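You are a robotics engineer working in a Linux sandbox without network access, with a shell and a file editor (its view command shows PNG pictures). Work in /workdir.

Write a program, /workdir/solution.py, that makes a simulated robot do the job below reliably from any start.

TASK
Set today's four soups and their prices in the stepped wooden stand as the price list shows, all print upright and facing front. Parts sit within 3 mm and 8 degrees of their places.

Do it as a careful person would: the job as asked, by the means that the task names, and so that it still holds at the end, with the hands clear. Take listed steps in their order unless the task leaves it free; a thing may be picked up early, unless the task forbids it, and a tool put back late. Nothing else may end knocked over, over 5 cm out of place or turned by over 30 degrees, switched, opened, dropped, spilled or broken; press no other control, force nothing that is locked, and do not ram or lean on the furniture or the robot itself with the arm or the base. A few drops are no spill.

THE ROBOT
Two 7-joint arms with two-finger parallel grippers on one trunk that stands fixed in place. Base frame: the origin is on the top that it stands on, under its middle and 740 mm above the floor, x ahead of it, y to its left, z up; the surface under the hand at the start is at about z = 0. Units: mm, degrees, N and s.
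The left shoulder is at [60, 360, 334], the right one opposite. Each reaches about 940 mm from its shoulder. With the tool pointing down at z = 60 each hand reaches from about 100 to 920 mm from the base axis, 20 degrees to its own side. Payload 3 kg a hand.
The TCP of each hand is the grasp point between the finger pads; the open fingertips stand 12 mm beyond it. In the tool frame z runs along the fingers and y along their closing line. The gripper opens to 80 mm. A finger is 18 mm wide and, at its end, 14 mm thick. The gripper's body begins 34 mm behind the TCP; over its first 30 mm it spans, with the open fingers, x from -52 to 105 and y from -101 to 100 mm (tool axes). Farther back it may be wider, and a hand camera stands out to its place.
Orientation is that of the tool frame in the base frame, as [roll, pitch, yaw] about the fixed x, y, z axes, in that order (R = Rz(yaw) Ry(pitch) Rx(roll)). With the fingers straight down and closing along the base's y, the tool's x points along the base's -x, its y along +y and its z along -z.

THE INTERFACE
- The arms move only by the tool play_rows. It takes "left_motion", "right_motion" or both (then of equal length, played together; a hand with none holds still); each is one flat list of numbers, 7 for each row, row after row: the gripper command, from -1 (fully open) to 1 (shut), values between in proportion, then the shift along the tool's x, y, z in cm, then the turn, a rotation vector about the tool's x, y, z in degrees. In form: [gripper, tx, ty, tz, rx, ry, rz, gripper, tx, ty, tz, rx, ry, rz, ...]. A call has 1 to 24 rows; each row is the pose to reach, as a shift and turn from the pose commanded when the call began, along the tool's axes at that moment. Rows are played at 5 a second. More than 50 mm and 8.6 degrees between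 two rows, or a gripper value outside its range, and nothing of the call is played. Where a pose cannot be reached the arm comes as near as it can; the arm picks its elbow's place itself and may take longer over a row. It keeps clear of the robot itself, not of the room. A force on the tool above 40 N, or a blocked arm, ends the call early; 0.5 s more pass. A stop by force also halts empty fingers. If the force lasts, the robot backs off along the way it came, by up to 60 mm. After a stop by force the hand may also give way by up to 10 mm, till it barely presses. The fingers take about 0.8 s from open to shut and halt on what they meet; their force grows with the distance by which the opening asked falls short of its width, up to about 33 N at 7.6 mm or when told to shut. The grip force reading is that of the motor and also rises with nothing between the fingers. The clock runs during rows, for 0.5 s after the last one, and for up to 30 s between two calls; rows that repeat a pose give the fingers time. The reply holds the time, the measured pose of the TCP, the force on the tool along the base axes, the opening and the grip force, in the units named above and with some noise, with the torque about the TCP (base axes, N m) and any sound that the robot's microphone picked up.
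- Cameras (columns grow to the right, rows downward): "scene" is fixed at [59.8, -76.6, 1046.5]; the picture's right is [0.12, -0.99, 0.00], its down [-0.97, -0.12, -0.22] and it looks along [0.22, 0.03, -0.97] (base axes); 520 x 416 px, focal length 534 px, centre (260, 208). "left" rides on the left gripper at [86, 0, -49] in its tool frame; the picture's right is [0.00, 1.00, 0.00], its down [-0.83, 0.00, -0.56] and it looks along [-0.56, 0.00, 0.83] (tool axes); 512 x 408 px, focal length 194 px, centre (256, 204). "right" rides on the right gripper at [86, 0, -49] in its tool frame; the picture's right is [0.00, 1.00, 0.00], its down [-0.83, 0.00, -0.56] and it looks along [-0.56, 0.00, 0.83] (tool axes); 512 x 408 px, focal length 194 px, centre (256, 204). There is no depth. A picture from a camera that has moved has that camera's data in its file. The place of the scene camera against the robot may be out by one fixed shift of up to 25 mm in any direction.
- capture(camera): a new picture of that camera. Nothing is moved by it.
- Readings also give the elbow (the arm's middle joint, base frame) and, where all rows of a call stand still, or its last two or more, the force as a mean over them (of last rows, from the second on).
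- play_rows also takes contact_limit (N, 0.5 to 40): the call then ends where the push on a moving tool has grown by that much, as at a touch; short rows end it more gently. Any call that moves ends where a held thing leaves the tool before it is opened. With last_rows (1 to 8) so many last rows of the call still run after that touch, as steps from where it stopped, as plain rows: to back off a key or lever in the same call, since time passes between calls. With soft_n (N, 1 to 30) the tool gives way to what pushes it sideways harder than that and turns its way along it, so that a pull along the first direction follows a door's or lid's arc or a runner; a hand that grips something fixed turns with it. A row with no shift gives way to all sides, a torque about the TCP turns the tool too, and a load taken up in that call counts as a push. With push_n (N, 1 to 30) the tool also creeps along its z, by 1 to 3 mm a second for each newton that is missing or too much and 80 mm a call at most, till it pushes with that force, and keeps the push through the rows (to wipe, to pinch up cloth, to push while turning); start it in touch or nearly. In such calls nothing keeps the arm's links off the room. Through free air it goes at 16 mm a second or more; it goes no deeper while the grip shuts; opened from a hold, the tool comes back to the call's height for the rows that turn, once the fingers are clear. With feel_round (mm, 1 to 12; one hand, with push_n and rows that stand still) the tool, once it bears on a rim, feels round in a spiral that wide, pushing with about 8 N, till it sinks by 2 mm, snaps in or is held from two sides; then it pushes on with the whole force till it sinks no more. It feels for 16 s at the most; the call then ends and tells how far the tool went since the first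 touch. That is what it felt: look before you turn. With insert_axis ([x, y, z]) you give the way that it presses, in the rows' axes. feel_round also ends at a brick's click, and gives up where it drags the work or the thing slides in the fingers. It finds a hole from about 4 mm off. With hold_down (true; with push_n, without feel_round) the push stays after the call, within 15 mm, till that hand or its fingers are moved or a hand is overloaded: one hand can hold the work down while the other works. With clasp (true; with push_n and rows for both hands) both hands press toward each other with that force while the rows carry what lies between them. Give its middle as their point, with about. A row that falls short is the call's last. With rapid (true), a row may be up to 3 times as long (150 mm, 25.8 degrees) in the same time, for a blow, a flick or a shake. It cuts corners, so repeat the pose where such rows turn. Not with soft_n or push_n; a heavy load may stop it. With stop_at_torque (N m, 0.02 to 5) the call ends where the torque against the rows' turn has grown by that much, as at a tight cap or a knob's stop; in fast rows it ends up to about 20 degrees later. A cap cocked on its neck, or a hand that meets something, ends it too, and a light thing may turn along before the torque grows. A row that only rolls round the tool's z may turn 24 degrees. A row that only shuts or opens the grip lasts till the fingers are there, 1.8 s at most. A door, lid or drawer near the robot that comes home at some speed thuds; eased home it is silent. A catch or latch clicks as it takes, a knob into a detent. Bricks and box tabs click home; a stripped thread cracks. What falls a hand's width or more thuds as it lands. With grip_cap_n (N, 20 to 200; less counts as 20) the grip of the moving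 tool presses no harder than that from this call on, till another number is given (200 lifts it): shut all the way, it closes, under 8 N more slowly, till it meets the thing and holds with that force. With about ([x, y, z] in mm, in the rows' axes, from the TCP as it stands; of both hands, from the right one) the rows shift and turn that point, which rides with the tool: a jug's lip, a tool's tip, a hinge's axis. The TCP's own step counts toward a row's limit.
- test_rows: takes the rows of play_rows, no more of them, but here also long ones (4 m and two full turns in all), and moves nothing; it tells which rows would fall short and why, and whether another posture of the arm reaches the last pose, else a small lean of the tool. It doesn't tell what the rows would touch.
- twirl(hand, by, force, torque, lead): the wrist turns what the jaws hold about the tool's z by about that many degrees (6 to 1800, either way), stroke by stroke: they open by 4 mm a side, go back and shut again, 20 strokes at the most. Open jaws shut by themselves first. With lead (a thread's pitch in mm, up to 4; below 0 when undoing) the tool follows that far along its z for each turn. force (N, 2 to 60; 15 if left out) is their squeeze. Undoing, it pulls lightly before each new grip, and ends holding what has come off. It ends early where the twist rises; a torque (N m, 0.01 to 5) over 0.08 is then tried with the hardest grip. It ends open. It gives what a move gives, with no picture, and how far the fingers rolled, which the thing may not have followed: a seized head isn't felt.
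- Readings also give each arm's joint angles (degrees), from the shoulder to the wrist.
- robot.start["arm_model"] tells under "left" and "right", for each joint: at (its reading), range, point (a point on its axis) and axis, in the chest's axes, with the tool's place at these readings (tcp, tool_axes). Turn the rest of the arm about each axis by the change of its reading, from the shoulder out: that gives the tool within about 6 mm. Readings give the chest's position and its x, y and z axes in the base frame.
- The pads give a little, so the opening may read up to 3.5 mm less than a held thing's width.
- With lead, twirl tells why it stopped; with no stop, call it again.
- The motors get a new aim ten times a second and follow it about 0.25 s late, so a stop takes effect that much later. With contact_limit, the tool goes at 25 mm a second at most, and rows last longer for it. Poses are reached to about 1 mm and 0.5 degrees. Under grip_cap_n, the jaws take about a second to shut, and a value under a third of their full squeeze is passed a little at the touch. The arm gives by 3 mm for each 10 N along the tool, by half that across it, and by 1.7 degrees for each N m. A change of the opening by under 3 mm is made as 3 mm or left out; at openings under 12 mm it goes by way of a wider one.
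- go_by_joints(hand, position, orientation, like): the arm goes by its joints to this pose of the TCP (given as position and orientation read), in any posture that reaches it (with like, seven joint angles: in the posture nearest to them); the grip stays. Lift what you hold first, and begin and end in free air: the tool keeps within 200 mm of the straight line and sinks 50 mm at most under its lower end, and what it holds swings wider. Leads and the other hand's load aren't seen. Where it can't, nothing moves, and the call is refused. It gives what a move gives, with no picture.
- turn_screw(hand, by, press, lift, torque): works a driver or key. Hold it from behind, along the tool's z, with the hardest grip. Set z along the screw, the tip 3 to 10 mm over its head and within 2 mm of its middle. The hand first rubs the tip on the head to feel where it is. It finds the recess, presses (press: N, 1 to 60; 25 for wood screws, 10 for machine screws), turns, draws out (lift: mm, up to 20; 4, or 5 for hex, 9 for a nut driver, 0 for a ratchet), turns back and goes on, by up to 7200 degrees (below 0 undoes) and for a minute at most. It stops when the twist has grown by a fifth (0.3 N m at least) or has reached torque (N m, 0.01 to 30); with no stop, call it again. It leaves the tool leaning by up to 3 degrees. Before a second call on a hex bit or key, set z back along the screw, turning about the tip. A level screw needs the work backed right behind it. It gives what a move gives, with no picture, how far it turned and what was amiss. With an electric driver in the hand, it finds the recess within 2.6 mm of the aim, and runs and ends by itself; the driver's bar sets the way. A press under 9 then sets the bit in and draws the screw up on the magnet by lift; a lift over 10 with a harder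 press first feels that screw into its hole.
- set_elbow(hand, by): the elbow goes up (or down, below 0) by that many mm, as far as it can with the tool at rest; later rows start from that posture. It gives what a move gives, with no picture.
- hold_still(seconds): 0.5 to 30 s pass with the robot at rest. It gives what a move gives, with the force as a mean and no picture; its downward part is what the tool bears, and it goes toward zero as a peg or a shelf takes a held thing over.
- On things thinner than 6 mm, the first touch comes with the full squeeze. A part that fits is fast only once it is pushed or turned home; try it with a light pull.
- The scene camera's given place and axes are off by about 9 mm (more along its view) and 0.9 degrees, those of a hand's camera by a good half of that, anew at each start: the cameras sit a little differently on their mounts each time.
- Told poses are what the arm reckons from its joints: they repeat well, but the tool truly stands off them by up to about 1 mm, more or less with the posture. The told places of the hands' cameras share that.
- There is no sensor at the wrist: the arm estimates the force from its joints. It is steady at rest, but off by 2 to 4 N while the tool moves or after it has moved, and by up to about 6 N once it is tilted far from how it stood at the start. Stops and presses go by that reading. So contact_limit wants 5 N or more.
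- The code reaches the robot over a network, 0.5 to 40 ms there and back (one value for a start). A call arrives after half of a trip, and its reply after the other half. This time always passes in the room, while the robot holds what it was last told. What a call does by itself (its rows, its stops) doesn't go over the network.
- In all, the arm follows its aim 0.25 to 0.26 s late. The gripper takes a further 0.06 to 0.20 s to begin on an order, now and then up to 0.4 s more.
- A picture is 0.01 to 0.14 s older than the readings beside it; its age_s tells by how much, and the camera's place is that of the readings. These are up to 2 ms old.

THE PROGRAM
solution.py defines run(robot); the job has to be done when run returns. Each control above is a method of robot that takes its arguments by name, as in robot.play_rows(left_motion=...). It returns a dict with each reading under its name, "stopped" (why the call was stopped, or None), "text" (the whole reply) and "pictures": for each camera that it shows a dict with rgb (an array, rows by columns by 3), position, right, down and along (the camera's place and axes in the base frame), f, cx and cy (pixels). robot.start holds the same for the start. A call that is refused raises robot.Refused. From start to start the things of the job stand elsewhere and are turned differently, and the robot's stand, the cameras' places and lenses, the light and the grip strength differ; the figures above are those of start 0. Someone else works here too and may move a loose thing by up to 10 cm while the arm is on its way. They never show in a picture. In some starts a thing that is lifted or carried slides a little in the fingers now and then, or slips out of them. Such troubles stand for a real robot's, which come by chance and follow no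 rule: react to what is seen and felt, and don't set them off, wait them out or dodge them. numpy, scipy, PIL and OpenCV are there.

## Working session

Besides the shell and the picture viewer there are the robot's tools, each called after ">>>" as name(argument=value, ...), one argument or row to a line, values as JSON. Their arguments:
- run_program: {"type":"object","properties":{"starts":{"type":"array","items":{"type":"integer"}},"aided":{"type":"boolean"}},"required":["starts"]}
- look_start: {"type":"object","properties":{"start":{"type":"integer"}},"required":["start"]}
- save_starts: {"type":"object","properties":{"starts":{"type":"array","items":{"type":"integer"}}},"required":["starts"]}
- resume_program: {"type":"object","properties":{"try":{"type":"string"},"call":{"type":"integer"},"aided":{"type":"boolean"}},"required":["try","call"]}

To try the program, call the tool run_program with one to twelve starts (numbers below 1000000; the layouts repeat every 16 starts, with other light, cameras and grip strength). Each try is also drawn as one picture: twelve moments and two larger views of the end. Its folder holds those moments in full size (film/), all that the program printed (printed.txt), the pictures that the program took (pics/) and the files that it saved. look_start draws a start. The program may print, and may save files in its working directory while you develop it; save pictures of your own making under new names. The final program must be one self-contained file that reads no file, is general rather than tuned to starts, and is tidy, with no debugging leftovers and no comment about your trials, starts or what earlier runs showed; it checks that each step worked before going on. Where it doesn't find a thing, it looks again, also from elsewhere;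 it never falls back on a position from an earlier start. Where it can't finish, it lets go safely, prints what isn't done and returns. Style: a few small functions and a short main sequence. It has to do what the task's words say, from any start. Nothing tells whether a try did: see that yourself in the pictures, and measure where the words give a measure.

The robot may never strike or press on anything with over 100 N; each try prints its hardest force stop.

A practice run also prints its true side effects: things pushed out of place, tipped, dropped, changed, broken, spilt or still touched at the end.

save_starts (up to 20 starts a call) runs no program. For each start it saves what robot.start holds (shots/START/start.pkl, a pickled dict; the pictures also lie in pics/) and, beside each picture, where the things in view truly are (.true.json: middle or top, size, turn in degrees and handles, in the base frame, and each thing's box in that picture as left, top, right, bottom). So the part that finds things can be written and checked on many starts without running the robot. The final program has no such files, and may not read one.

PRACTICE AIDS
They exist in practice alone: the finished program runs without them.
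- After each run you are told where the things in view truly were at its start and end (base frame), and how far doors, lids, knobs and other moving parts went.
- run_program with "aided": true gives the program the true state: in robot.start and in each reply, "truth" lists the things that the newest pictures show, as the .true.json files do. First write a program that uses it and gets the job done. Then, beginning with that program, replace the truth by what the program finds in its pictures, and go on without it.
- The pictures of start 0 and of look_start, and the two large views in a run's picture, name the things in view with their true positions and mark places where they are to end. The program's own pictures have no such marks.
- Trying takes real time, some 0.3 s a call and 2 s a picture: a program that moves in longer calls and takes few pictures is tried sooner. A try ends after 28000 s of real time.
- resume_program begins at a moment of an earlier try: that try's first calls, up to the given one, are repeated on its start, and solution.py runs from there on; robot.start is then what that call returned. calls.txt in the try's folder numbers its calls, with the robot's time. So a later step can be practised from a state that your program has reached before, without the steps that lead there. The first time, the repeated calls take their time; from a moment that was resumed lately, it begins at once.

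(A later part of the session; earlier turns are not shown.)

```bash
cd /workdir; cat src/c_see.py src/d_stand.py
```

```text
# ------------------------------------------------------------------ seeing

TABLE_GREEN = 0.085  # the table's greenness once the colour cast is taken out
CELL, CHART_CORNER, CHART_SIZE = 2.0, np.array([-100.0, -800]), (450, 800)
CELLS = np.stack(np.meshgrid(*map(np.arange, CHART_SIZE)), -1) * CELL + CHART_CORNER


def greenness(red, green):
    return (green - red) / (green + red + 30)


def red_gain(red, green):
    """The factor on red that takes the colour cast out of a picture that mostly shows the table."""
    hue = greenness(red, green)
    table = np.abs(hue - np.percentile(hue[(hue > 0.04) & (hue < 0.16)], 70)) < 0.02
    red, green = np.median(red[table]), np.median(green[table])
    return float((green - TABLE_GREEN * (green + 30)) / (red * (1 + TABLE_GREEN)))


def blur(image, sigma):
    return cv2.GaussianBlur(np.asarray(image, np.float32), (0, 0), sigma)


class View:
    """A picture of a hand camera; balls are the parts of the robot that may stand in it."""

    def __init__(self, shot, arm, tool, balls):
        self.told, self.arm, self.balls = told_camera(shot), arm, balls
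        self.hand = [(tool @ where, half + 2) for where, half in hand_boxes(arm.opening)[:FINGERS + 2]]
        self.focal, self.centre = shot["f"], np.array([shot["cx"], shot["cy"]]) - 0.5
        self.size = np.array(shot["rgb"].shape[1::-1])
        red, green, blue = cv2.split(blur(shot["rgb"], 0.5))
        arm.red_gain = arm.red_gain or red_gain(red, green)
        self.green = greenness(red * arm.red_gain, green) / TABLE_GREEN
        self.grey = (red + green + blue) / 3
        self.grey /= self.grey.mean()
        plain = np.abs(self.green - 1.1) < 0.4
        self.shade = self.grey * (blur(plain, 9) + 1e-3) / (blur(self.grey * plain, 9) + 1e-3)
        self.table = np.min([self.green, 1.5 * self.shade - 0.3, 2 - 15 * greenness(green, blue)], 0)
        self.table[self.doubtful() | (blur(self.green > 1.9, 2) > 0.03)] = 0

    @property
    def camera(self):
        return self.told @ self.arm.mount_error

    def project(self, points, camera=None):
        local = apply(inverse(self.camera if camera is None else camera), points)
        return self.centre + self.focal * local[..., :2] / np.maximum(local[..., 2:], 1e-3)

    def sample(self, image, pixels):
        return ndimage.map_coordinates(image, [pixels[..., 1], pixels[..., 0]], order=1)

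    def sees(self, points, boxes=()):
        """Which points lie in the picture and are hidden neither by the robot nor by these boxes."""
        pixels = self.project(points)
        seen = ((pixels > 3) & (pixels < self.size - 4)).all(-1)
        seen[seen] = ~hidden(self.camera[:3, 3], points[seen], self.hand + list(boxes), self.balls)
        return seen

    def sharpness(self, corners, boxes):
        """How finely the picture shows these rectangles; 0 for those that are partly hidden."""
        sharp = sharpness(self.camera[None], self.focal, corners, self.size[1] / 2)[0]
        return sharp * self.sees(probes(corners), boxes).all(1)

    def doubtful(self):
        """The pixels that may show the robot, or show the table too coarsely."""
        pixels, eye = np.stack(np.meshgrid(*[np.arange(2, size, 4) for size in self.size]), -1), self.camera[:3, 3]
        ends = apply(self.camera, 650 * np.dstack([(pixels - self.centre) / self.focal, np.ones(pixels.shape[:2])]))
        hand, body = (hidden(eye, ends.reshape(-1, 3), *screens).reshape(pixels.shape[:2])
                      for screens in ((self.hand,), (MAST_BOXES, self.balls)))
        mask = cv2.dilate(np.uint8(hand), np.ones((7, 7))) | body | (ends[..., 2] > 0) | (unit(ends - eye)[..., 2] > -0.4)
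        return cv2.resize(mask, self.size.tolist(), interpolation=cv2.INTER_NEAREST) > 0

    def flattened(self, image, plane, corner, step, size):
        """An image as it appears on the x-y plane of a pose, in a grid from a corner on."""
        lens = np.array([[self.focal, 0, self.centre[0]], [0, self.focal, self.centre[1]], [0, 0, 1]])
        grid = np.array([[step, 0, corner[0]], [0, step, corner[1]], [0, 0, 0], [0, 0, 1]])
        return cv2.warpPerspective(image, lens @ (inverse(self.camera) @ plane)[:3] @ grid, size,
                                   flags=cv2.INTER_LINEAR | cv2.WARP_INVERSE_MAP)

    def chart(self, image, height):
        return self.flattened(np.float32(image), shift(z=height), CHART_CORNER, CELL, CHART_SIZE)

    def patch(self, face, half):
        """The grey picture of a rectangle, at two pixels a millimetre."""
        return self.flattened(self.grey, face, 0.25 - np.array(half), 0.5, (int(4 * half[0]), int(4 * half[1])))


def hidden(eye, points, boxes, balls=()):
    """Which points are hidden from the eye by boxes or balls."""
    rays, (poses, halves) = points - eye, stack(boxes)
    begin, along = (eye - poses[:, None, :3, 3]) @ poses[:, :3, :3], rays @ poses[:, :3, :3] + 1e-9
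    a, b = (-halves[:, None] - begin) / along, (halves[:, None] - begin) / along
    enter, leave = np.minimum(a, b).max(2), np.maximum(a, b).min(2)
    blocked = ((enter < leave) & (enter > 0) & (enter < 1 - 1.5 / norm(rays, axis=1))).any(0)
    if len(balls):
        ahead = unit(rays) @ (balls[:, :3] - eye).T
        aside = ((balls[:, :3] - eye) ** 2).sum(1) - ahead ** 2
        blocked |= ((aside < balls[:, 3] ** 2) & (ahead > 0) & (ahead < norm(rays, axis=1)[:, None])).any(1)
    return blocked


def find_rectangles(chart, half, yaw_step, least):
    """Yields the level poses at which a rectangle is filled in a chart while its rim is not, best first."""
    reach = int((norm(half) + 8) / CELL)
    spots = (np.stack(np.meshgrid(*[np.arange(-reach, reach + 1)] * 2), -1) * CELL)
    scores, yaws = np.zeros(chart.shape, np.float32), np.zeros(chart.shape)
    for yaw in np.arange(0, 180, yaw_step):
        out = (np.abs(spots @ turn(2, yaw)[:2, :2]) - half).max(-1)
        inside, rim = out < -1, (out > 1.5) & (out < 8)
        score = cv2.filter2D(chart, -1, inside / inside.sum() - rim / rim.sum(), borderType=cv2.BORDER_CONSTANT)
        yaws[score > scores], scores = yaw, np.maximum(score, scores)
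    while scores.max() > least:
        best = np.unravel_index(scores.argmax(), scores.shape)
        found = shift(*CELLS[best]) @ turn(2, yaws[best])
        yield found, scores[best]
        scores[covered([(found, np.array(half))], 7)] = 0


def covered(boxes, margin):
    """The cells of a chart under these boxes."""
    mask = np.zeros(CHART_SIZE[::-1], np.uint8)
    for where, half in boxes:
        half = np.r_[half + margin, 0][:3]
        corners = apply(where, half * list(itertools.product((-1, 1), repeat=3)))[:, :2]
        cv2.fillConvexPoly(mask, cv2.convexHull(np.int32((corners - CHART_CORNER) / CELL + 0.5)), 1)
    return mask > 0


def outline(corners, spacing, inset=2.0):
    """Points along a line of corners, each with its direction: shape (n, 2, 3)."""
    corners, out = np.array(corners, float), []
    for a, b in zip(corners[:-1], corners[1:]):
        length = norm(b - a)
        out += [(a + unit(b - a) * s, unit(b - a)) for s in np.linspace(inset, length - inset, 1 + int(length / spacing))]
    return np.array(out)


def rectangle(x, y, z, spacing):
    """The outline of a level rectangle, anticlockwise seen from above."""
    return outline([(x[i], y[j], z) for i, j in ((0, 0), (1, 0), (1, 1), (0, 1), (0, 0))], spacing)


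def find_edges(view, image, edges, reach, least):
    """Search across model edges for a rise of the image to their left; gives pixels, normals and which were found."""
    pixels = view.project(edges[:, 0])
    along = unit(view.project(edges[:, 0] + 0.5 * edges[:, 1]) - pixels)
    normals = np.c_[along[:, 1], -along[:, 0]]
    steps = np.arange(-reach - 1, reach + 1.01, 0.5)
    lines = pixels[:, None] + steps[:, None] * normals[:, None]
    profile = np.mean([view.sample(image, lines + s * along[:, None]) for s in (-1, 0, 1)], 0)
    rise, steps = (profile[:, 2:] - profile[:, :-2]), steps[1:-1]
    peaks = (rise[:, 1:-1] >= rise[:, :-2]) & (rise[:, 1:-1] > rise[:, 2:]) & (rise[:, 1:-1] > least)
    best = 1 + (peaks * np.sqrt(np.abs(rise[:, 1:-1])) * np.exp(-(steps[1:-1] / reach) ** 2)).argmax(1)
    a, b, c = (rise[np.arange(len(best)), best + k] for k in (-1, 0, 1))
    offset = steps[best] + 0.25 * np.clip((a - c) / np.minimum(a - 2 * b + c, -1e-9), -1, 1)
    return pixels + offset[:, None] * normals, normals, peaks.any(1)


def fit(where, spread, views, model, reaches, arms=()):
    """Fit a pose, and the camera mounts of these arms, to the edges in the views.

    spread tells how far each of the pose's six freedoms may be off. model(view, pose) lists the visible edges
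    as (image, edges in the thing's frame, least rise). Gives the pose and the share of edges that agree with it.
    """
    spread = np.r_[np.maximum(spread, 1e-4), np.tile([5, 5, 5, 0.6, 0.6, 0.6], len(arms))]
    x = np.r_[np.zeros(6), *[between(np.eye(4), arm.mount_error) for arm in arms]]

    def misses(x, matches):
        mounts = {arm: twist(x[6 * i + 6:6 * i + 12]) for i, arm in enumerate(arms)}
        placed = where @ twist(x[:6])
        return np.concatenate([((view.project(apply(placed, points), view.told @ mounts.get(view.arm, view.arm.mount_error))
                                 - pixels) * normals).sum(1) for view, points, pixels, normals in matches])

    for reach in reaches:
        placed, matches, count = where @ twist(x[:6]), [], 0
        for view in views:
            zoom = np.clip(view.focal / apply(inverse(view.camera), placed[:3, 3])[2], 1, 2)
            for image, edges, least in model(view, placed):
                if len(edges):
                    moved = np.stack([apply(placed, edges[:, 0]), edges[:, 1] @ placed[:3, :3].T], 1)
                    pixels, normals, found = find_edges(view, image, moved, round(reach * zoom), least)
                    matches.append((view, edges[found, 0], pixels[found], normals[found] / zoom))
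                    count += len(edges)
        if sum(len(match[1]) for match in matches) < 6:
            return placed, 0.0
        miss = misses(x, matches)
        slopes = np.array([(misses(x + 0.01 * e, matches) - miss) / 0.01 for e in np.eye(len(x))]).T
        step = np.zeros(len(x))
        for scale in np.geomspace(reach, max(reach / 5, 0.4), 6):
            weights = 1 / (1 + ((miss + slopes @ step) / scale) ** 2) ** 2
            step = -np.linalg.solve(slopes.T * weights @ slopes + np.diag(spread ** -2),
                                    slopes.T * weights @ miss + x / spread ** 2)
        x += step
        for i, arm in enumerate(arms):
            arm.mount_error = twist(x[6 * i + 6:6 * i + 12])
    return where @ twist(x[:6]), (np.abs(miss + slopes @ step) < 1).sum() / count


def rectangles(frames, half):
    """The corners of rectangles in the x-y planes of these poses."""
    return apply(frames, np.array([(-1, -1, 0), (1, -1, 0), (1, 1, 0), (-1, 1, 0)]) * np.r_[half, 0])


def probes(corners):
    """Points spread over rectangles (m, 4, 3)."""
    return np.concatenate([corners, (corners + np.roll(corners, 1, 1)) / 2, corners.mean(1, keepdims=True)], 1)


def sharpness(cameras, focal, corners, lowest):
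    """Pixels a millimetre, in their worst direction, on rectangles (m, 4, 3) for cameras (n, 4, 4).

    It is 0 for those that face away, leave the picture or reach below the row lowest, counted from its middle.
    """
    local = (corners.reshape(-1, 3) - cameras[:, None, :3, 3]) @ cameras[:, :3, :3]
    pixels = (focal * local[..., :2] / np.maximum(local[..., 2:], 1e-3)).reshape(len(cameras), -1, 4, 2)
    inside = ((pixels > (-243, -191)) & (pixels < (243, lowest))).all((2, 3))
    u, v = [(pixels[:, :, a] + pixels[:, :, 2] - pixels[:, :, 0] - pixels[:, :, b])
            / (2 * norm(corners[:, a] - corners[:, 0], axis=1)[:, None]) for a, b in ((1, 3), (3, 1))]
    area = u[..., 1] * v[..., 0] - u[..., 0] * v[..., 1]
    total = (u ** 2 + v ** 2).sum(-1) / 2 + 1e-9
    return inside * np.maximum(area, 0) / np.sqrt(total + np.sqrt(np.maximum(total ** 2 - area ** 2, 0)))


# ------------------------------------------------------------------ the stand and the price list

BLOCK, BAR = np.array([12.0, 8, 18]), np.array([62.5, 8, 18])  # half sizes
STAND_HALF, POCKET_DEPTH = np.array([151.0, 100]), 10.0
STEP_FRONTS, STEP_TOPS = np.array([-100.0, -50, 0, 50]), np.array([22.0, 42, 62, 82])
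POCKET_X, POCKET_Y = (-78.6, 25.0, 55.0, 97.9, 127.9), STEP_FRONTS + 17.1
STEP_EDGES = np.concatenate([rectangle((-151.5, 151.5), (y - 0.4, y + 50.4), z, 8) for y, z in zip(STEP_FRONTS, STEP_TOPS)])
POCKET_EDGES = np.concatenate([rectangle((x - half, x + half), (y + 8.75, y - 8.75), z, 7)
                               for y, z in zip(POCKET_Y, STEP_TOPS) for x, half in zip(POCKET_X, [63] + [12.5] * 4)])
LIST_LEAN = 60.0  # the list's frame lies in its plane, at the table, with y up the sheet
LINE_Y, FIELD_X = (55.6, 106.7, 157.8, 209.0), (-103.7, 32.7, 71.8, 128.6, 168.0)
LINE_EDGES = np.concatenate([rectangle((-198.5, 198.5), (y - 24, y + 24), 0, 12) for y in LINE_Y])
HEADING_EDGES = rectangle((-198.5, 198.5), (257, 300), 0, 12)


def stand_boxes(stand):
    return [box((-STAND_HALF[0], STAND_HALF[0]), (y, STAND_HALF[1]), (0, z), stand) for y, z in zip(STEP_FRONTS, STEP_TOPS)]


def stand_model(things=(), pockets=True):
    """The stand's edges for fit(): its outline against the table and the pockets' rims."""
    def model(view, stand):
        steps, eye = stand_boxes(stand), view.camera[:3, 3]
        screens = steps + list(things) + MAST_BOXES
        beside = apply(stand, STEP_EDGES[:, 0] + 3 * np.cross(STEP_EDGES[:, 1], [0, 0, 1]))
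        behind = eye + (beside - eye) * eye[2] / (eye[2] - beside[:, 2:])
        free = view.sees(apply(stand, STEP_EDGES[:, 0]), screens) & ~hidden(eye, behind, steps)
        rims = view.sees(apply(stand, POCKET_EDGES[:, 0]), screens) & pockets
        return [(-view.green, STEP_EDGES[free], 0.25), (view.grey, POCKET_EDGES[rims], 0.03)]
    return model


def find_stand(views, bare):
    """The pose of the stand, from where the views show wood and never the bare table."""
    wood = sum(view.chart(view.green < -0.8, 20) for view in views)
    wood /= sum(view.chart(view.grey > 0, 20) for view in views) + 1e-3
    for rough, _ in find_rectangles(np.minimum(2 * wood, 1 - bare), STAND_HALF, 4, 0.3):
        fits = [fit(rough @ turn(2, flip), [20, 20, 0, 0, 0, 5], views, stand_model(pockets=False), [10, 7, 5, 3])[0]
                for flip in (0, 180)]
        return max((fit(where, [5, 5, 0, 0, 0, 2], views, stand_model(), [3, 2]) for where in fits), key=lambda f: f[1])[0]


def list_model(view, board):
    """The list's edges for fit(): those of its orange lines and of its green heading."""
    return [(image, edges[view.sees(apply(board, edges[:, 0]))], 0.3)
            for image, edges in ((-view.green, LINE_EDGES), (view.green, HEADING_EDGES))]


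def find_list(views):
    """The rough pose of the price list, from the colours of its heading, its lines and its margins."""
    places = np.array([shift(x, y) for x in range(380, 640, 8) for y in range(-350, 350, 10)])
    boards = (places[:, None] @ turn(2, np.arange(-110, -69, 4)) @ turn(0, LIST_LEAN)).reshape(-1, 4, 4)
    marks = [(2, 20, [(x, 278, 0) for x in (-190, -165, -140, 140, 165, 190)]),
             (-20, -0.8, [(x, y + 10, 0) for x in (-192, -14, 10, 100, 191) for y in LINE_Y]),
             (-0.7, 0.6, [(x, y, 0) for x in (-170, -100, -35, 72, 168) for y in LINE_Y[::3] + (20, 245)])]
    scores = sum(np.prod([view.sample(blur((view.green > low) & (view.green < high), 2), view.project(apply(boards, spots))).mean(1)
                          for low, high, spots in marks], 0) for view in views)
    return boards[scores.argmax()] if scores.max() > 0.03 else None


def read_list(view, board):
    """The print that belongs in each pocket, by step and place; an orange field stays empty."""
    wanted = {}
    for (step, y), (place, x) in itertools.product(enumerate(LINE_Y), enumerate(FIELD_X)):
        field, half = board @ shift(x, y), (13, 17.5) if place else (80, 17.5)
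        if np.median(view.flattened(view.green, field, -np.array(half), half[1] / 4, (6, 9))) > -0.7:
            wanted[step, place] = glyph(ink(view.patch(field, half)))
    return wanted


def is_name(patch):
    return patch.shape[1] > 2 * patch.shape[0]


def ink(patch):
    """How much each pixel stands out of its row: dark for a name, bright for a digit."""
    ground = cv2.morphologyEx(patch, cv2.MORPH_CLOSE if is_name(patch) else cv2.MORPH_OPEN, np.ones((1, 61)))
    return np.abs(patch - ground) / (ground if is_name(patch) else patch.max() + 0.15)


def extent(profile, gap):
    """The middle and the length of the longest stretch in which a profile is high, but for short gaps."""
    high = np.flatnonzero(profile >= 0.35 * np.percentile(profile, 95))
    run = max(np.split(high, np.flatnonzero(np.diff(high) > gap) + 1), key=len)
    return (run[0] + run[-1]) / 2, run[-1] - run[0] + 1


def glyph(inked):
    """Print cut out by its own middle and size, so that prints of any size can be compared."""
    inked = np.maximum(inked - np.percentile(inked, 8, axis=0), 0)
    inked = np.float32(np.minimum(inked / (np.percentile(inked, 98) + 1e-6), 1))
    gaps = (20, 1) if is_name(inked) else (1, 1)
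    middle, lengths = np.transpose([extent(np.percentile(inked, 92, axis=axis), gaps[axis]) for axis in (0, 1)])
    size, steps = ((160, 24), lengths / (144, 19)) if is_name(inked) else ((24, 32), lengths[[1, 1]] / 26)
    cut = np.c_[np.diag(steps), middle - steps * (np.array(size) - 1) / 2]
    return cv2.warpAffine(inked, cut, size, flags=cv2.INTER_LINEAR | cv2.WARP_INVERSE_MAP)


def likeness(a, b):
    """The correlation of two prints, once they are laid over each other and made equally sharp."""
    if a.shape != b.shape:
        return 0.0
    warp = np.eye(2, 3, dtype=np.float32)
    try:
        warp = cv2.findTransformECC(a, b, warp, cv2.MOTION_AFFINE, (cv2.TERM_CRITERIA_COUNT, 8, 0), None, 5)[1]
    except cv2.error:
        pass
    if np.abs(warp[:, :2] - np.eye(2)).max() < 0.2:
        b = cv2.warpAffine(b, warp, a.shape[::-1], flags=cv2.INTER_LINEAR | cv2.WARP_INVERSE_MAP)
    return max(np.corrcoef(blur(a, one).ravel(), blur(b, other).ravel())[0, 1]
               for one, other in ((0.5, 0.5), (1, 0.5), (1.5, 0.5), (0.5, 1), (0.5, 1.5)))
```

```bash
cd /workdir; cat src/e_parts.py src/f_world.py src/g_rig.py
```

```text
# ------------------------------------------------------------------ the bars and blocks

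FRONT, BACK, TOP, BOTTOM = range(4)
FACE_TURNS = np.array([turn(0, 90), turn(2, 180) @ turn(0, 90), turn(0, 0), turn(0, 180),
                       turn(2, 90) @ turn(0, 90), turn(2, -90) @ turn(0, 90)])
TELLING, LEGIBLE = 0.45, 0.9  # pixels a millimetre that tell print from none, and one print from another
UPRIGHT, FLAT, ON_END = turn(0, 0), turn(0, -90), turn(1, 90)


class Part:
    """A name bar or a number block."""

    def __init__(self, half, where):
        self.half, self.pose, self.bar = half, where, half[0] > 30
        self.sizes = np.abs(half @ FACE_TURNS[:, :3, :3]).round(3)
        self.faces = np.array([face @ shift(z=size[2]) for face, size in zip(FACE_TURNS, self.sizes)])
        self.edges = [outline(rectangles(face, size[:2])[[0, 1, 2, 3, 0]], 4) for face, size in zip(self.faces, self.sizes)]
        self.print, self.sharp = None, np.zeros(4)

    @property
    def box(self):
        return self.pose, self.half

    def label(self, face):
        """The pose and half sizes of the field on a face that may bear print."""
        blank = 3.5 if face in (FRONT, BACK) and self.sharp[BOTTOM] else 0
        return self.pose @ self.faces[face] @ shift(y=blank), self.sizes[face, :2] - (8 if self.bar else 2.5, 2 + blank)

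    def model(self, screens):
        """The part's edges for fit(): its outline, and the rim of the face that the light falls on."""
        def model(view, where):
            eye, lit, found = apply(inverse(where), view.camera[:3, 3]), (FACE_TURNS[:, :3, 2] @ where[2, :3]).argmax(), []
            for face, edges in enumerate(self.edges):
                if apply(inverse(self.faces[face]), eye)[2] > 0:
                    outward = np.cross(edges[:, 1], FACE_TURNS[face, :3, 2])
                    crease = ((eye - edges[:, 0]) * outward).sum(1) > 0
                    bright = (crease | self.bar) & (face == lit)
                    seen = view.sees(apply(where, edges[:, 0]), screens)
                    found += [(edges[seen & bright], edges[seen & ~bright & ~crease])]
            if not found:
                return []
            rim, outer = map(np.concatenate, zip(*found))
            return [(view.grey, rim, 0.03), (-np.abs(view.green), outer, 0.1) if self.bar else (-view.grey, outer, 0.06)]
        return model

    def has_its_colour(self, views, screens):
        """Whether these views show black where a block should be, or cream where a bar should be."""
        points, colours = apply(self.pose, np.array(list(itertools.product((-0.6, 0, 0.6), repeat=3))) * self.half), []
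        for view in views:
            pixels = view.project(points[view.sees(points, screens)])
            colours += zip(view.sample(view.green, pixels), view.sample(view.shade, pixels))
        (least_green, shade), (green, _) = np.percentile(colours or [(1, 1)], [15, 50], axis=0)
        return least_green > -0.8 and green < 0.65 and (shade > 0.5 if self.bar else shade < 0.65)

    def settle(self, views, screens, reaches=(5, 3, 2)):
        """Fit the pose of a part that rests on the table; gives the share of its edges that agree."""
        level = np.abs(self.pose[2, :3])
        self.pose, share = fit(self.pose, np.r_[6 * (1 - level), 15 * level], views, self.model(screens), reaches)
        return share

    def is_there(self, views, screens):
        views, probe = clearest(views, self.pose[:3, 3], screens), copy.copy(self)
        return probe.settle(views, screens) > 0.5 and coincide(self, probe) and self.has_its_colour(views, screens)

    def refit(self, views, screens):
        """Fit the pose anew in the clearest views; until the part is read, it may also turn out to lie otherwise."""
        if self.settle(clearest(views, self.pose[:3, 3], screens), screens) < 0.85 and self.sharp[FRONT] < LEGIBLE:
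            level = self.pose[:3, np.abs(self.pose[2, :3]).argmin() if not self.bar else 0]
            other, _ = best_part(shift(*self.pose[:2, 3]) @ turn(2, np.degrees(np.arctan2(level[1], level[0]))), self.half, views, screens)
            if not coincide(self, other):
                self.pose, self.sharp, self.print = other.pose, other.sharp, None

    def study(self, views, screens):
        """Turn the part's frame so that its front and top are the printed faces, and keep the print of its front."""
        def best_look(face):
            sharp = [view.sharpness(rectangles(*self.label(face))[None], screens)[0] for view in views]
            return max(sharp), views[np.argmax(sharp)]

        for pair, flip in (((TOP, BOTTOM), turn(1, 180)), ((FRONT, BACK), turn(2, 180))):
            (sharp, view), face = max(((best_look(face), face) for face in pair), key=lambda look: look[0][0])
            if sharp > max(TELLING, self.sharp[pair[1]]):
                self.sharp[pair[1]] = sharp
                if (np.percentile(ink(view.patch(*self.label(face))), 93) > (0.14 if self.bar else 0.3)) != (face == pair[0]):
                    self.pose, self.sharp[FRONT] = self.pose @ flip, 0
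        sharp, view = best_look(FRONT)
        if self.sharp[BACK] and sharp > max(TELLING, self.sharp[FRONT]):
            alone = copy.copy(self)
            alone.settle([view], screens, (2, 2))
            self.sharp[FRONT], self.print = sharp, glyph(ink(view.patch(*alone.label(FRONT))))

    def unread(self):
        """The faces that still have to be looked at, each with how finely it was seen."""
        faces = ([FRONT] if self.sharp[BACK] else [FRONT, BACK]) + ([] if self.sharp[BOTTOM] else [TOP, BOTTOM])
        return [(rectangles(*self.label(face)), self.sharp[face]) for face in faces if self.sharp[face] < LEGIBLE]


def resting(spot, half, attitude):
    """The pose of a part that rests in this attitude on a level spot."""
    return spot @ shift(z=np.abs(attitude[2, :3]) @ half) @ attitude


def clearest(views, point, screens, count=4):
    """The nearest views that show a point."""
    showing = [view for view in views if view.sees(point[None], screens)[0]]
    return sorted(showing, key=lambda view: norm(view.camera[:3, 3] - point))[:count]


def best_part(spot, half, views, screens):
    """The part on a spot that fits the views best, with the share of its edges that agree."""
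    views, fits = clearest(views, spot[:3, 3] + [0, 0, 16], screens), []
    for attitude, yaw in itertools.product((UPRIGHT, FLAT, ON_END), (0, 45, 90, 135)):
        if half is BLOCK or (yaw == 0 and attitude is not ON_END):
            part = Part(half, resting(spot @ turn(2, yaw), half, attitude))
            fits.append((part, part.settle(views, screens)))
    return max(fits, key=lambda pair: pair[1])


def bare_chart(views, heights):
    """How surely each cell is bare, because some view saw the table through it at one of these heights."""
    return np.clip(2 * np.max([view.chart(view.table, z) for view in views for z in heights], 0) - 0.8, 0, 1)


def find_parts(views, screens):
    """The parts that explain the small things on the table, other than these screens."""
    parts, disc = [], cv2.getStructuringElement(cv2.MORPH_ELLIPSE, (27, 27))
    for half, heights, footprint in ((BAR, (3, 18, 33), (63, 9)), (BAR, (3, 13), (63, 19)),
                                     (BLOCK, (3, 18, 33), (13, 9)), (BLOCK, (3, 13), (17, 11))):
        small = cv2.morphologyEx(1 - bare_chart(views, heights), cv2.MORPH_TOPHAT, disc)
        small[covered([part.box for part in parts] + screens[len(MAST_BOXES):], 6)] = 0
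        for spot, _ in find_rectangles(small, footprint, 4 if half is BAR else 15, 0.45):
            part, share = best_part(spot, half, views, screens + [other.box for other in parts])
            if share > 0.5 and part.has_its_colour(clearest(views, part.pose[:3, 3], screens), screens):
                parts.append(part)
    return parts


# ------------------------------------------------------------------ what is known of the room

FAR = 1500.0
PROP_HEIGHT, STAND_HEIGHT = 52.0, STEP_TOPS[-1] - POCKET_DEPTH + 2 * BLOCK[2]


def slab(height):
    return box((-FAR, FAR), (-FAR, FAR), (-FAR, height))


def walls(far, right, left):
    """The table, the walls at its far and left edges, the neighbour's things to its right and the unseen room behind."""
    return [slab(0), box((far - 15, FAR), (-FAR, FAR), (0, FAR)), box((-FAR, FAR), (left - 15, FAR), (0, FAR)),
            box((-FAR, FAR), (-FAR, right - 90), (0, 330)), box((-FAR, -330), (-FAR, FAR), (0, FAR))]


def list_box(board):
    return box((-214, 214), (0, 314), (-170, 0), board)


class World:
    """The things found so far, and the pictures since anything was last found to have moved."""

    def __init__(self):
        self.stand = self.board = self.edges = None
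        self.wanted, self.placed, self.parts, self.clutter, self.views, self.failures = {}, {}, [], [], [], []

    def pocket(self, place):
        """The pose of a part that sits in a pocket."""
        step, column = place
        return self.stand @ shift(POCKET_X[column], POCKET_Y[step], STEP_TOPS[step] - POCKET_DEPTH + BLOCK[2])

    def contents(self, without=None):
        """The loose and the placed parts, as boxes."""
        return [part.box for part in self.parts if part is not without] \
            + [(self.pocket(place), part.half) for place, part in self.placed.items() if part is not without]

    def screens(self, without=None):
        """The boxes that can block a view."""
        return MAST_BOXES + self.contents(without) + (stand_boxes(self.stand) + [list_box(self.board)] if self.edges else [])

    def obstacles(self, without=None):
        return walls(*self.edges) + self.screens(without) + self.clutter

    def hazards(self):
        """What a quick move stays out of: also the space into which someone may have moved things."""
        if not self.edges:
            return walls(695, -560, 545) + MAST_BOXES + [slab(250), box((400, FAR), (-FAR, FAR), (0, 290))]
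        near_stand = box(*np.outer(STAND_HALF + 100, (-1, 1)), (0, STAND_HEIGHT), self.stand)
        return walls(*self.edges) + MAST_BOXES + [slab(PROP_HEIGHT + 8), near_stand, list_box(self.board)]

    def measure_table(self):
        bare = cv2.morphologyEx(np.uint8(bare_chart(self.views, [0]) > 0.5), cv2.MORPH_OPEN, np.ones((9, 9)))
        pieces, _ = ndimage.label(bare)
        x, y = CELLS[(pieces > 0) & (np.bincount(pieces.ravel())[pieces] > 10000)].T
        self.edges = np.percentile(x, 99.9), *np.percentile(y, [0.05, 99.95])

    def unexplained(self, arms):
        """The cells of the table that are neither bare nor under something known."""
        far, right, left = self.edges
        cells = (bare_chart(self.views, (3, 13)) < 0.5) & ~covered(self.screens(), 6)
        for arm in arms:
            cells &= ~covered(arm.foot_boxes, 6) & (norm(CELLS - arm.shoulder[:2], axis=2) > FOOT_BALLS[0, 3] + 6)
        cells &= covered([box((-50, far), (right, left), (0, 1))], -8)
        return cv2.morphologyEx(np.uint8(cells), cv2.MORPH_OPEN, np.ones((4, 4))) > 0


def tiles(cells, size):
    """For each square of a grid that holds some of these cells, the least and the greatest of them."""
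    spots = CELLS[cells]
    _, tile = np.unique(spots // size, axis=0, return_inverse=True)
    return [(spots[tile == i].min(0) - 1, spots[tile == i].max(0) + 1) for i in np.unique(tile)]

# ------------------------------------------------------------------ moving

DOWN = np.diag([-1.0, 1, -1, 1])
FINGER_ROW = 38  # the fingertips reach up to this row below a picture's middle
TRAVEL_GAP = 12.0
TUCKED, ORDINARY = np.array([0, -30, 0, 120, 0, 75, 0]), np.array([150, 80, 70, 170, 70, 140, 200])


class Rig:
    """The robot with its latest readings, moved so that it keeps clear of what is known to be there."""

    def __init__(self, robot, world):
        self.robot, self.world, self.reading = robot, world, robot.start
        self.arms = [Arm(name, robot.start) for name in ("right", "left")]
        self.random = np.random.default_rng(0)

    def call(self, control, **arguments):
        try:
            self.reading = getattr(self.robot, control)(**arguments)
        except self.robot.Refused as refusal:
            raise NoWay(f"{control} was refused: {refusal}")
        return self.reading["stopped"]

    def other(self, arm):
        return self.arms[arm is self.arms[0]]

    def joints(self, arm):
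        return np.array(self.reading[arm.name + "_joint angles"])

    def tool(self, arm):
        return told_tool(self.reading, arm.name)

    def body(self, arm, q):
        """The balls around an arm in a posture."""
        return np.r_[arm.foot_balls, np.c_[arm.balls(arm.frames(q))[0], LINK_BALLS[:, 4]]]

    def scene(self, arm, boxes, hand, other_posture=None):
        """What an arm carries and what it has to avoid; the other arm rests unless its posture is given."""
        other = self.other(arm)
        q = other.rest if other_posture is None else other_posture
        boxes = boxes + arm.foot_boxes + other.foot_boxes + [(other.tool(q) @ where, half) for where, half in other.hand()]
        return SimpleNamespace(boxes=stack(boxes), balls=np.r_[MAST_BALLS, self.body(other, q)], hand=stack(hand))

    def airspace(self, arm, hand, other_posture=None):
        """The scene for quick moves, which keep farther from everything."""
        scene = self.scene(arm, self.world.hazards(), hand, other_posture)
        scene.balls[:, 3] += 12
        return scene

    def hand_gaps(self, arm, tools, scene):
        """The room to spare around the hand at these tool poses."""
        poses, halves = tools[:, None] @ scene.hand[0], scene.hand[1]
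        balls = np.r_[scene.balls, arm.foot_balls]
        to_balls = (point_gaps(balls[:, :3], poses, halves) - balls[:, 3:]).min((1, 2))
        return np.minimum(box_gaps(poses, halves, scene.boxes).min(1), to_balls)

    def link_gaps(self, arm, q, scene):
        """The room to spare around the arm's links in these postures."""
        frames = arm.frames(q)
        middles, radii = arm.balls(frames), LINK_BALLS[:, 4]

        def to_balls(mine, others, sizes):
            return (norm(middles[:, mine, None] - others, axis=-1) - radii[mine, None] - sizes).min((1, 2))

        def to_hand(mine):
            gaps = point_gaps(middles[:, mine], frames[:, -1:] @ scene.hand[0], scene.hand[1])
            return (gaps - radii[mine, None]).min((1, 2))

        return np.min([(point_gaps(middles, *scene.boxes) - radii[:, None]).min((1, 2)),
                       to_balls(slice(None), scene.balls[:, :3], scene.balls[:, 3]) - 4,
                       to_balls(slice(11, None), arm.foot_balls[:, :3], arm.foot_balls[:, 3]),
                       to_balls(WRIST_BALLS, middles[:, None, UPPER_BALLS], radii[UPPER_BALLS]),
                       to_hand(UPPER_BALLS), to_hand(FORE_BALLS) + 10], 0)

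    def gaps(self, arm, q, scene):
        return np.minimum(self.hand_gaps(arm, arm.frames(q)[:, -1], scene), self.link_gaps(arm, q, scene))

    def postures(self, arm, tool, scene, gap=TRAVEL_GAP):
        """The free postures for a tool pose, easiest first, with their costs."""
        q = arm.postures(tool)
        q = q[arm.slack(q).min(1) > 3]
        if not len(q):
            return q, np.zeros(0)
        gaps = self.link_gaps(arm, q, scene)
        costs = arm.strain(q) + np.maximum(40 - gaps, 0)
        order = [i for i in np.argsort(costs) if gaps[i] > gap]
        return q[order], costs[order]

    def route(self, arm, goal, scene, plain):
        """Postures to pass on a free way to the goal posture: a plain way if possible, else one found by chance."""
        begin = self.joints(arm)
        need = min(TRAVEL_GAP if plain else 25, self.gaps(arm, [begin, goal], scene).min() - 0.5)

        def free(a, b):
            q = np.linspace(a, b, 3 + int(np.abs(b - a).max() / 3))
            return all(self.gaps(arm, q[first::4], scene).min() > need for first in (2, 0, 1, 3) if first < len(q))

        if plain and free(begin, goal):
            return [goal]
        trees = [(begin, [])], [(goal, [goal])]
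        lifts = [arm.follow(q, shift(z=z) @ arm.tool(q)) for z in (70, 150) for q in (begin, goal) if plain]
        seeds = [path[-1] for path in lifts if path is not None]
        for count in range(600):
            guess = self.random.normal(begin + (goal - begin) * np.clip(self.random.uniform(-0.2, 1.2), 0, 1), 8 + count / 15)
            guess += self.random.uniform() * (TUCKED - guess) * (TUCKED != 0)
            q = seeds[count] if count < len(seeds) else np.clip(guess, -ORDINARY, ORDINARY)
            if arm.slack(q).min() < 3 or self.gaps(arm, q, scene)[0] <= need:
                continue
            joined = [next((way + [q] for end, way in sorted(tree, key=lambda node: norm(node[0] - q))[:2]
                            if free(end, q)), None) for tree in trees]
            if all(joined):
                way = [begin] + joined[0] + joined[1][-2::-1]
                for i in range(len(way) - 2, 0, -1):
                    if len(way) > 3 and free(way[i - 1], way[i + 1]):
                        del way[i]
                return way[1:]
            for tree, way in zip(trees, joined):
                if way:
                    tree.append((q, way))
        raise NoWay(f"no free way for the {arm.name} arm")

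    def hop(self, arm, a, b):
        """Go by the joints from posture a to b, in legs that keep the tool near a straight line."""
        places = arm.frames(np.linspace(a, b, 9))[:, -1, :3, 3]
        bow = norm(places - np.linspace(places[0], places[-1], 9), axis=1).max()
        if bow > 140 or places[:, 2].min() < places[::8, 2].min() - 35:
            self.hop(arm, a, (a + b) / 2)
            return self.hop(arm, (a + b) / 2, b)
        tool = arm.tool(b)
        stopped = self.call("go_by_joints", hand=arm.name, position=tool[:3, 3].tolist(), like=b.tolist(),
                            orientation=Rotation.from_matrix(tool[:3, :3]).as_euler("xyz", degrees=True).tolist())
        if stopped:
            raise Trouble(stopped)

    def travel(self, arm, goal):
        """Bring the arm through free air into a posture, after the other one has made room."""
        other = self.other(arm)
        if goal is not arm.rest:
            self.rest(other)
        for tries_left in range(4, -1, -1):
            way = self.route(arm, goal, self.airspace(arm, arm.hand(), self.joints(other)), plain=tries_left == 4)
            try:
                for q in way:
                    self.hop(arm, self.joints(arm), q)
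                return
            except NoWay:
                if not tries_left:
                    raise

    def rest(self, arm):
        if norm(self.tool(arm)[:3, 3] - arm.tool(arm.rest)[:3, 3]) > 30:
            self.travel(arm, arm.rest)

    def rows(self, arm, goal, stride):
        way = between(self.tool(arm), goal)
        count = int(min(24, np.ceil(max(norm(way[:3]) / stride, norm(way[3:]) / 6, 1))))
        return [value for part in np.linspace(0, 1, count + 1)[1:]
                for value in (arm.command, *(way[:3] * part / 10).tolist(), *(way[3:] * part).tolist())]

    def slide(self, arm, goal, stride=30.0, **limits):
        """Move the tool straight to a pose; tells why it was stopped, if it was."""
        return self.call("play_rows", **{arm.name + "_motion": self.rows(arm, goal, stride)}, **limits)

    def can_slide(self, arm, goal):
        reply = self.robot.test_rows(**{arm.name + "_motion": self.rows(arm, goal, 30.0)})
        return "fall short" not in reply["text"]

    def grip(self, arm, opening):
        arm.command = float(1 - opening / 40)
        self.call("play_rows", **{arm.name + "_motion": [arm.command, 0, 0, 0, 0, 0, 0] * 2})
        arm.opening = self.reading[arm.name + "_opening"]

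    def picture(self, arm):
        self.call("hold_still", seconds=0.5)
        shot = self.robot.capture(camera=arm.name)["pictures"][arm.name]
        return View(shot, arm, self.tool(arm), np.concatenate([MAST_BALLS] + [self.body(a, self.joints(a)) for a in self.arms]))

    def viewpoints(self, arm, corners, worth, heading):
        """Free postures from which a hand's camera sees these rectangles, as (worth of the view, posture)."""
        stride = 1 + len(corners) // 20
        q, cameras = arm.lookouts[::stride], arm.lookout_tools[::stride] @ arm.mount @ arm.mount_error
        sharp = np.concatenate([sharpness(some, arm.focal, corners, FINGER_ROW) for some in np.array_split(cameras, 8)])
        liking = 1 / (1 + arm.strain(q) / 1000 + np.abs(q - self.joints(arm)).sum(1) / 2000)
        for view in self.world.views:
            liking[norm(cameras[:, :3, 3] - view.camera[:3, 3], axis=1) < 40] *= 0.5
        if heading is not None:
            liking *= cameras[:, :3, 0] @ turn(2, heading)[:3, 0] > 0.75
        bounds, screens = worth(sharp) * liking, self.world.screens() + arm.foot_boxes + self.other(arm).foot_boxes
        scene, found = self.airspace(arm, arm.hand()), [(0, None)]
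        for batch in np.array_split(np.argsort(-bounds), len(q) // 50):
            if bounds[batch[0]] * 0.9 <= max(value for value, _ in found):
                break
            for i in batch[self.gaps(arm, q[batch], scene) > TRAVEL_GAP + 2]:
                points, load = probes(corners), [(arm.tool(q[i]) @ where, half) for where, half in arm.hand()[HAND_BOXES:]]
                blocked = hidden(cameras[i, :3, 3], points.reshape(-1, 3), screens + load, np.r_[scene.balls, self.body(arm, q[i])])
                found.append((worth(sharp[i] * ~blocked.reshape(len(points), -1).any(1)) * liking[i], q[i]))
        return found[1:]

    def look(self, corners, worth, least=0.0, arms=None, heading=None):
        """Take and keep the picture of these rectangles that is worth most, if one is worth more than least."""
        options = [(value, arm, q) for arm in arms or self.arms for value, q in self.viewpoints(arm, corners, worth, heading)]
        for value, arm, q in sorted(options, key=lambda option: -option[0])[:4]:
            if value > least:
                try:
                    self.travel(arm, q)
                except NoWay:
                    continue
                self.world.views.append(self.picture(arm))
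                return self.world.views[-1]
```

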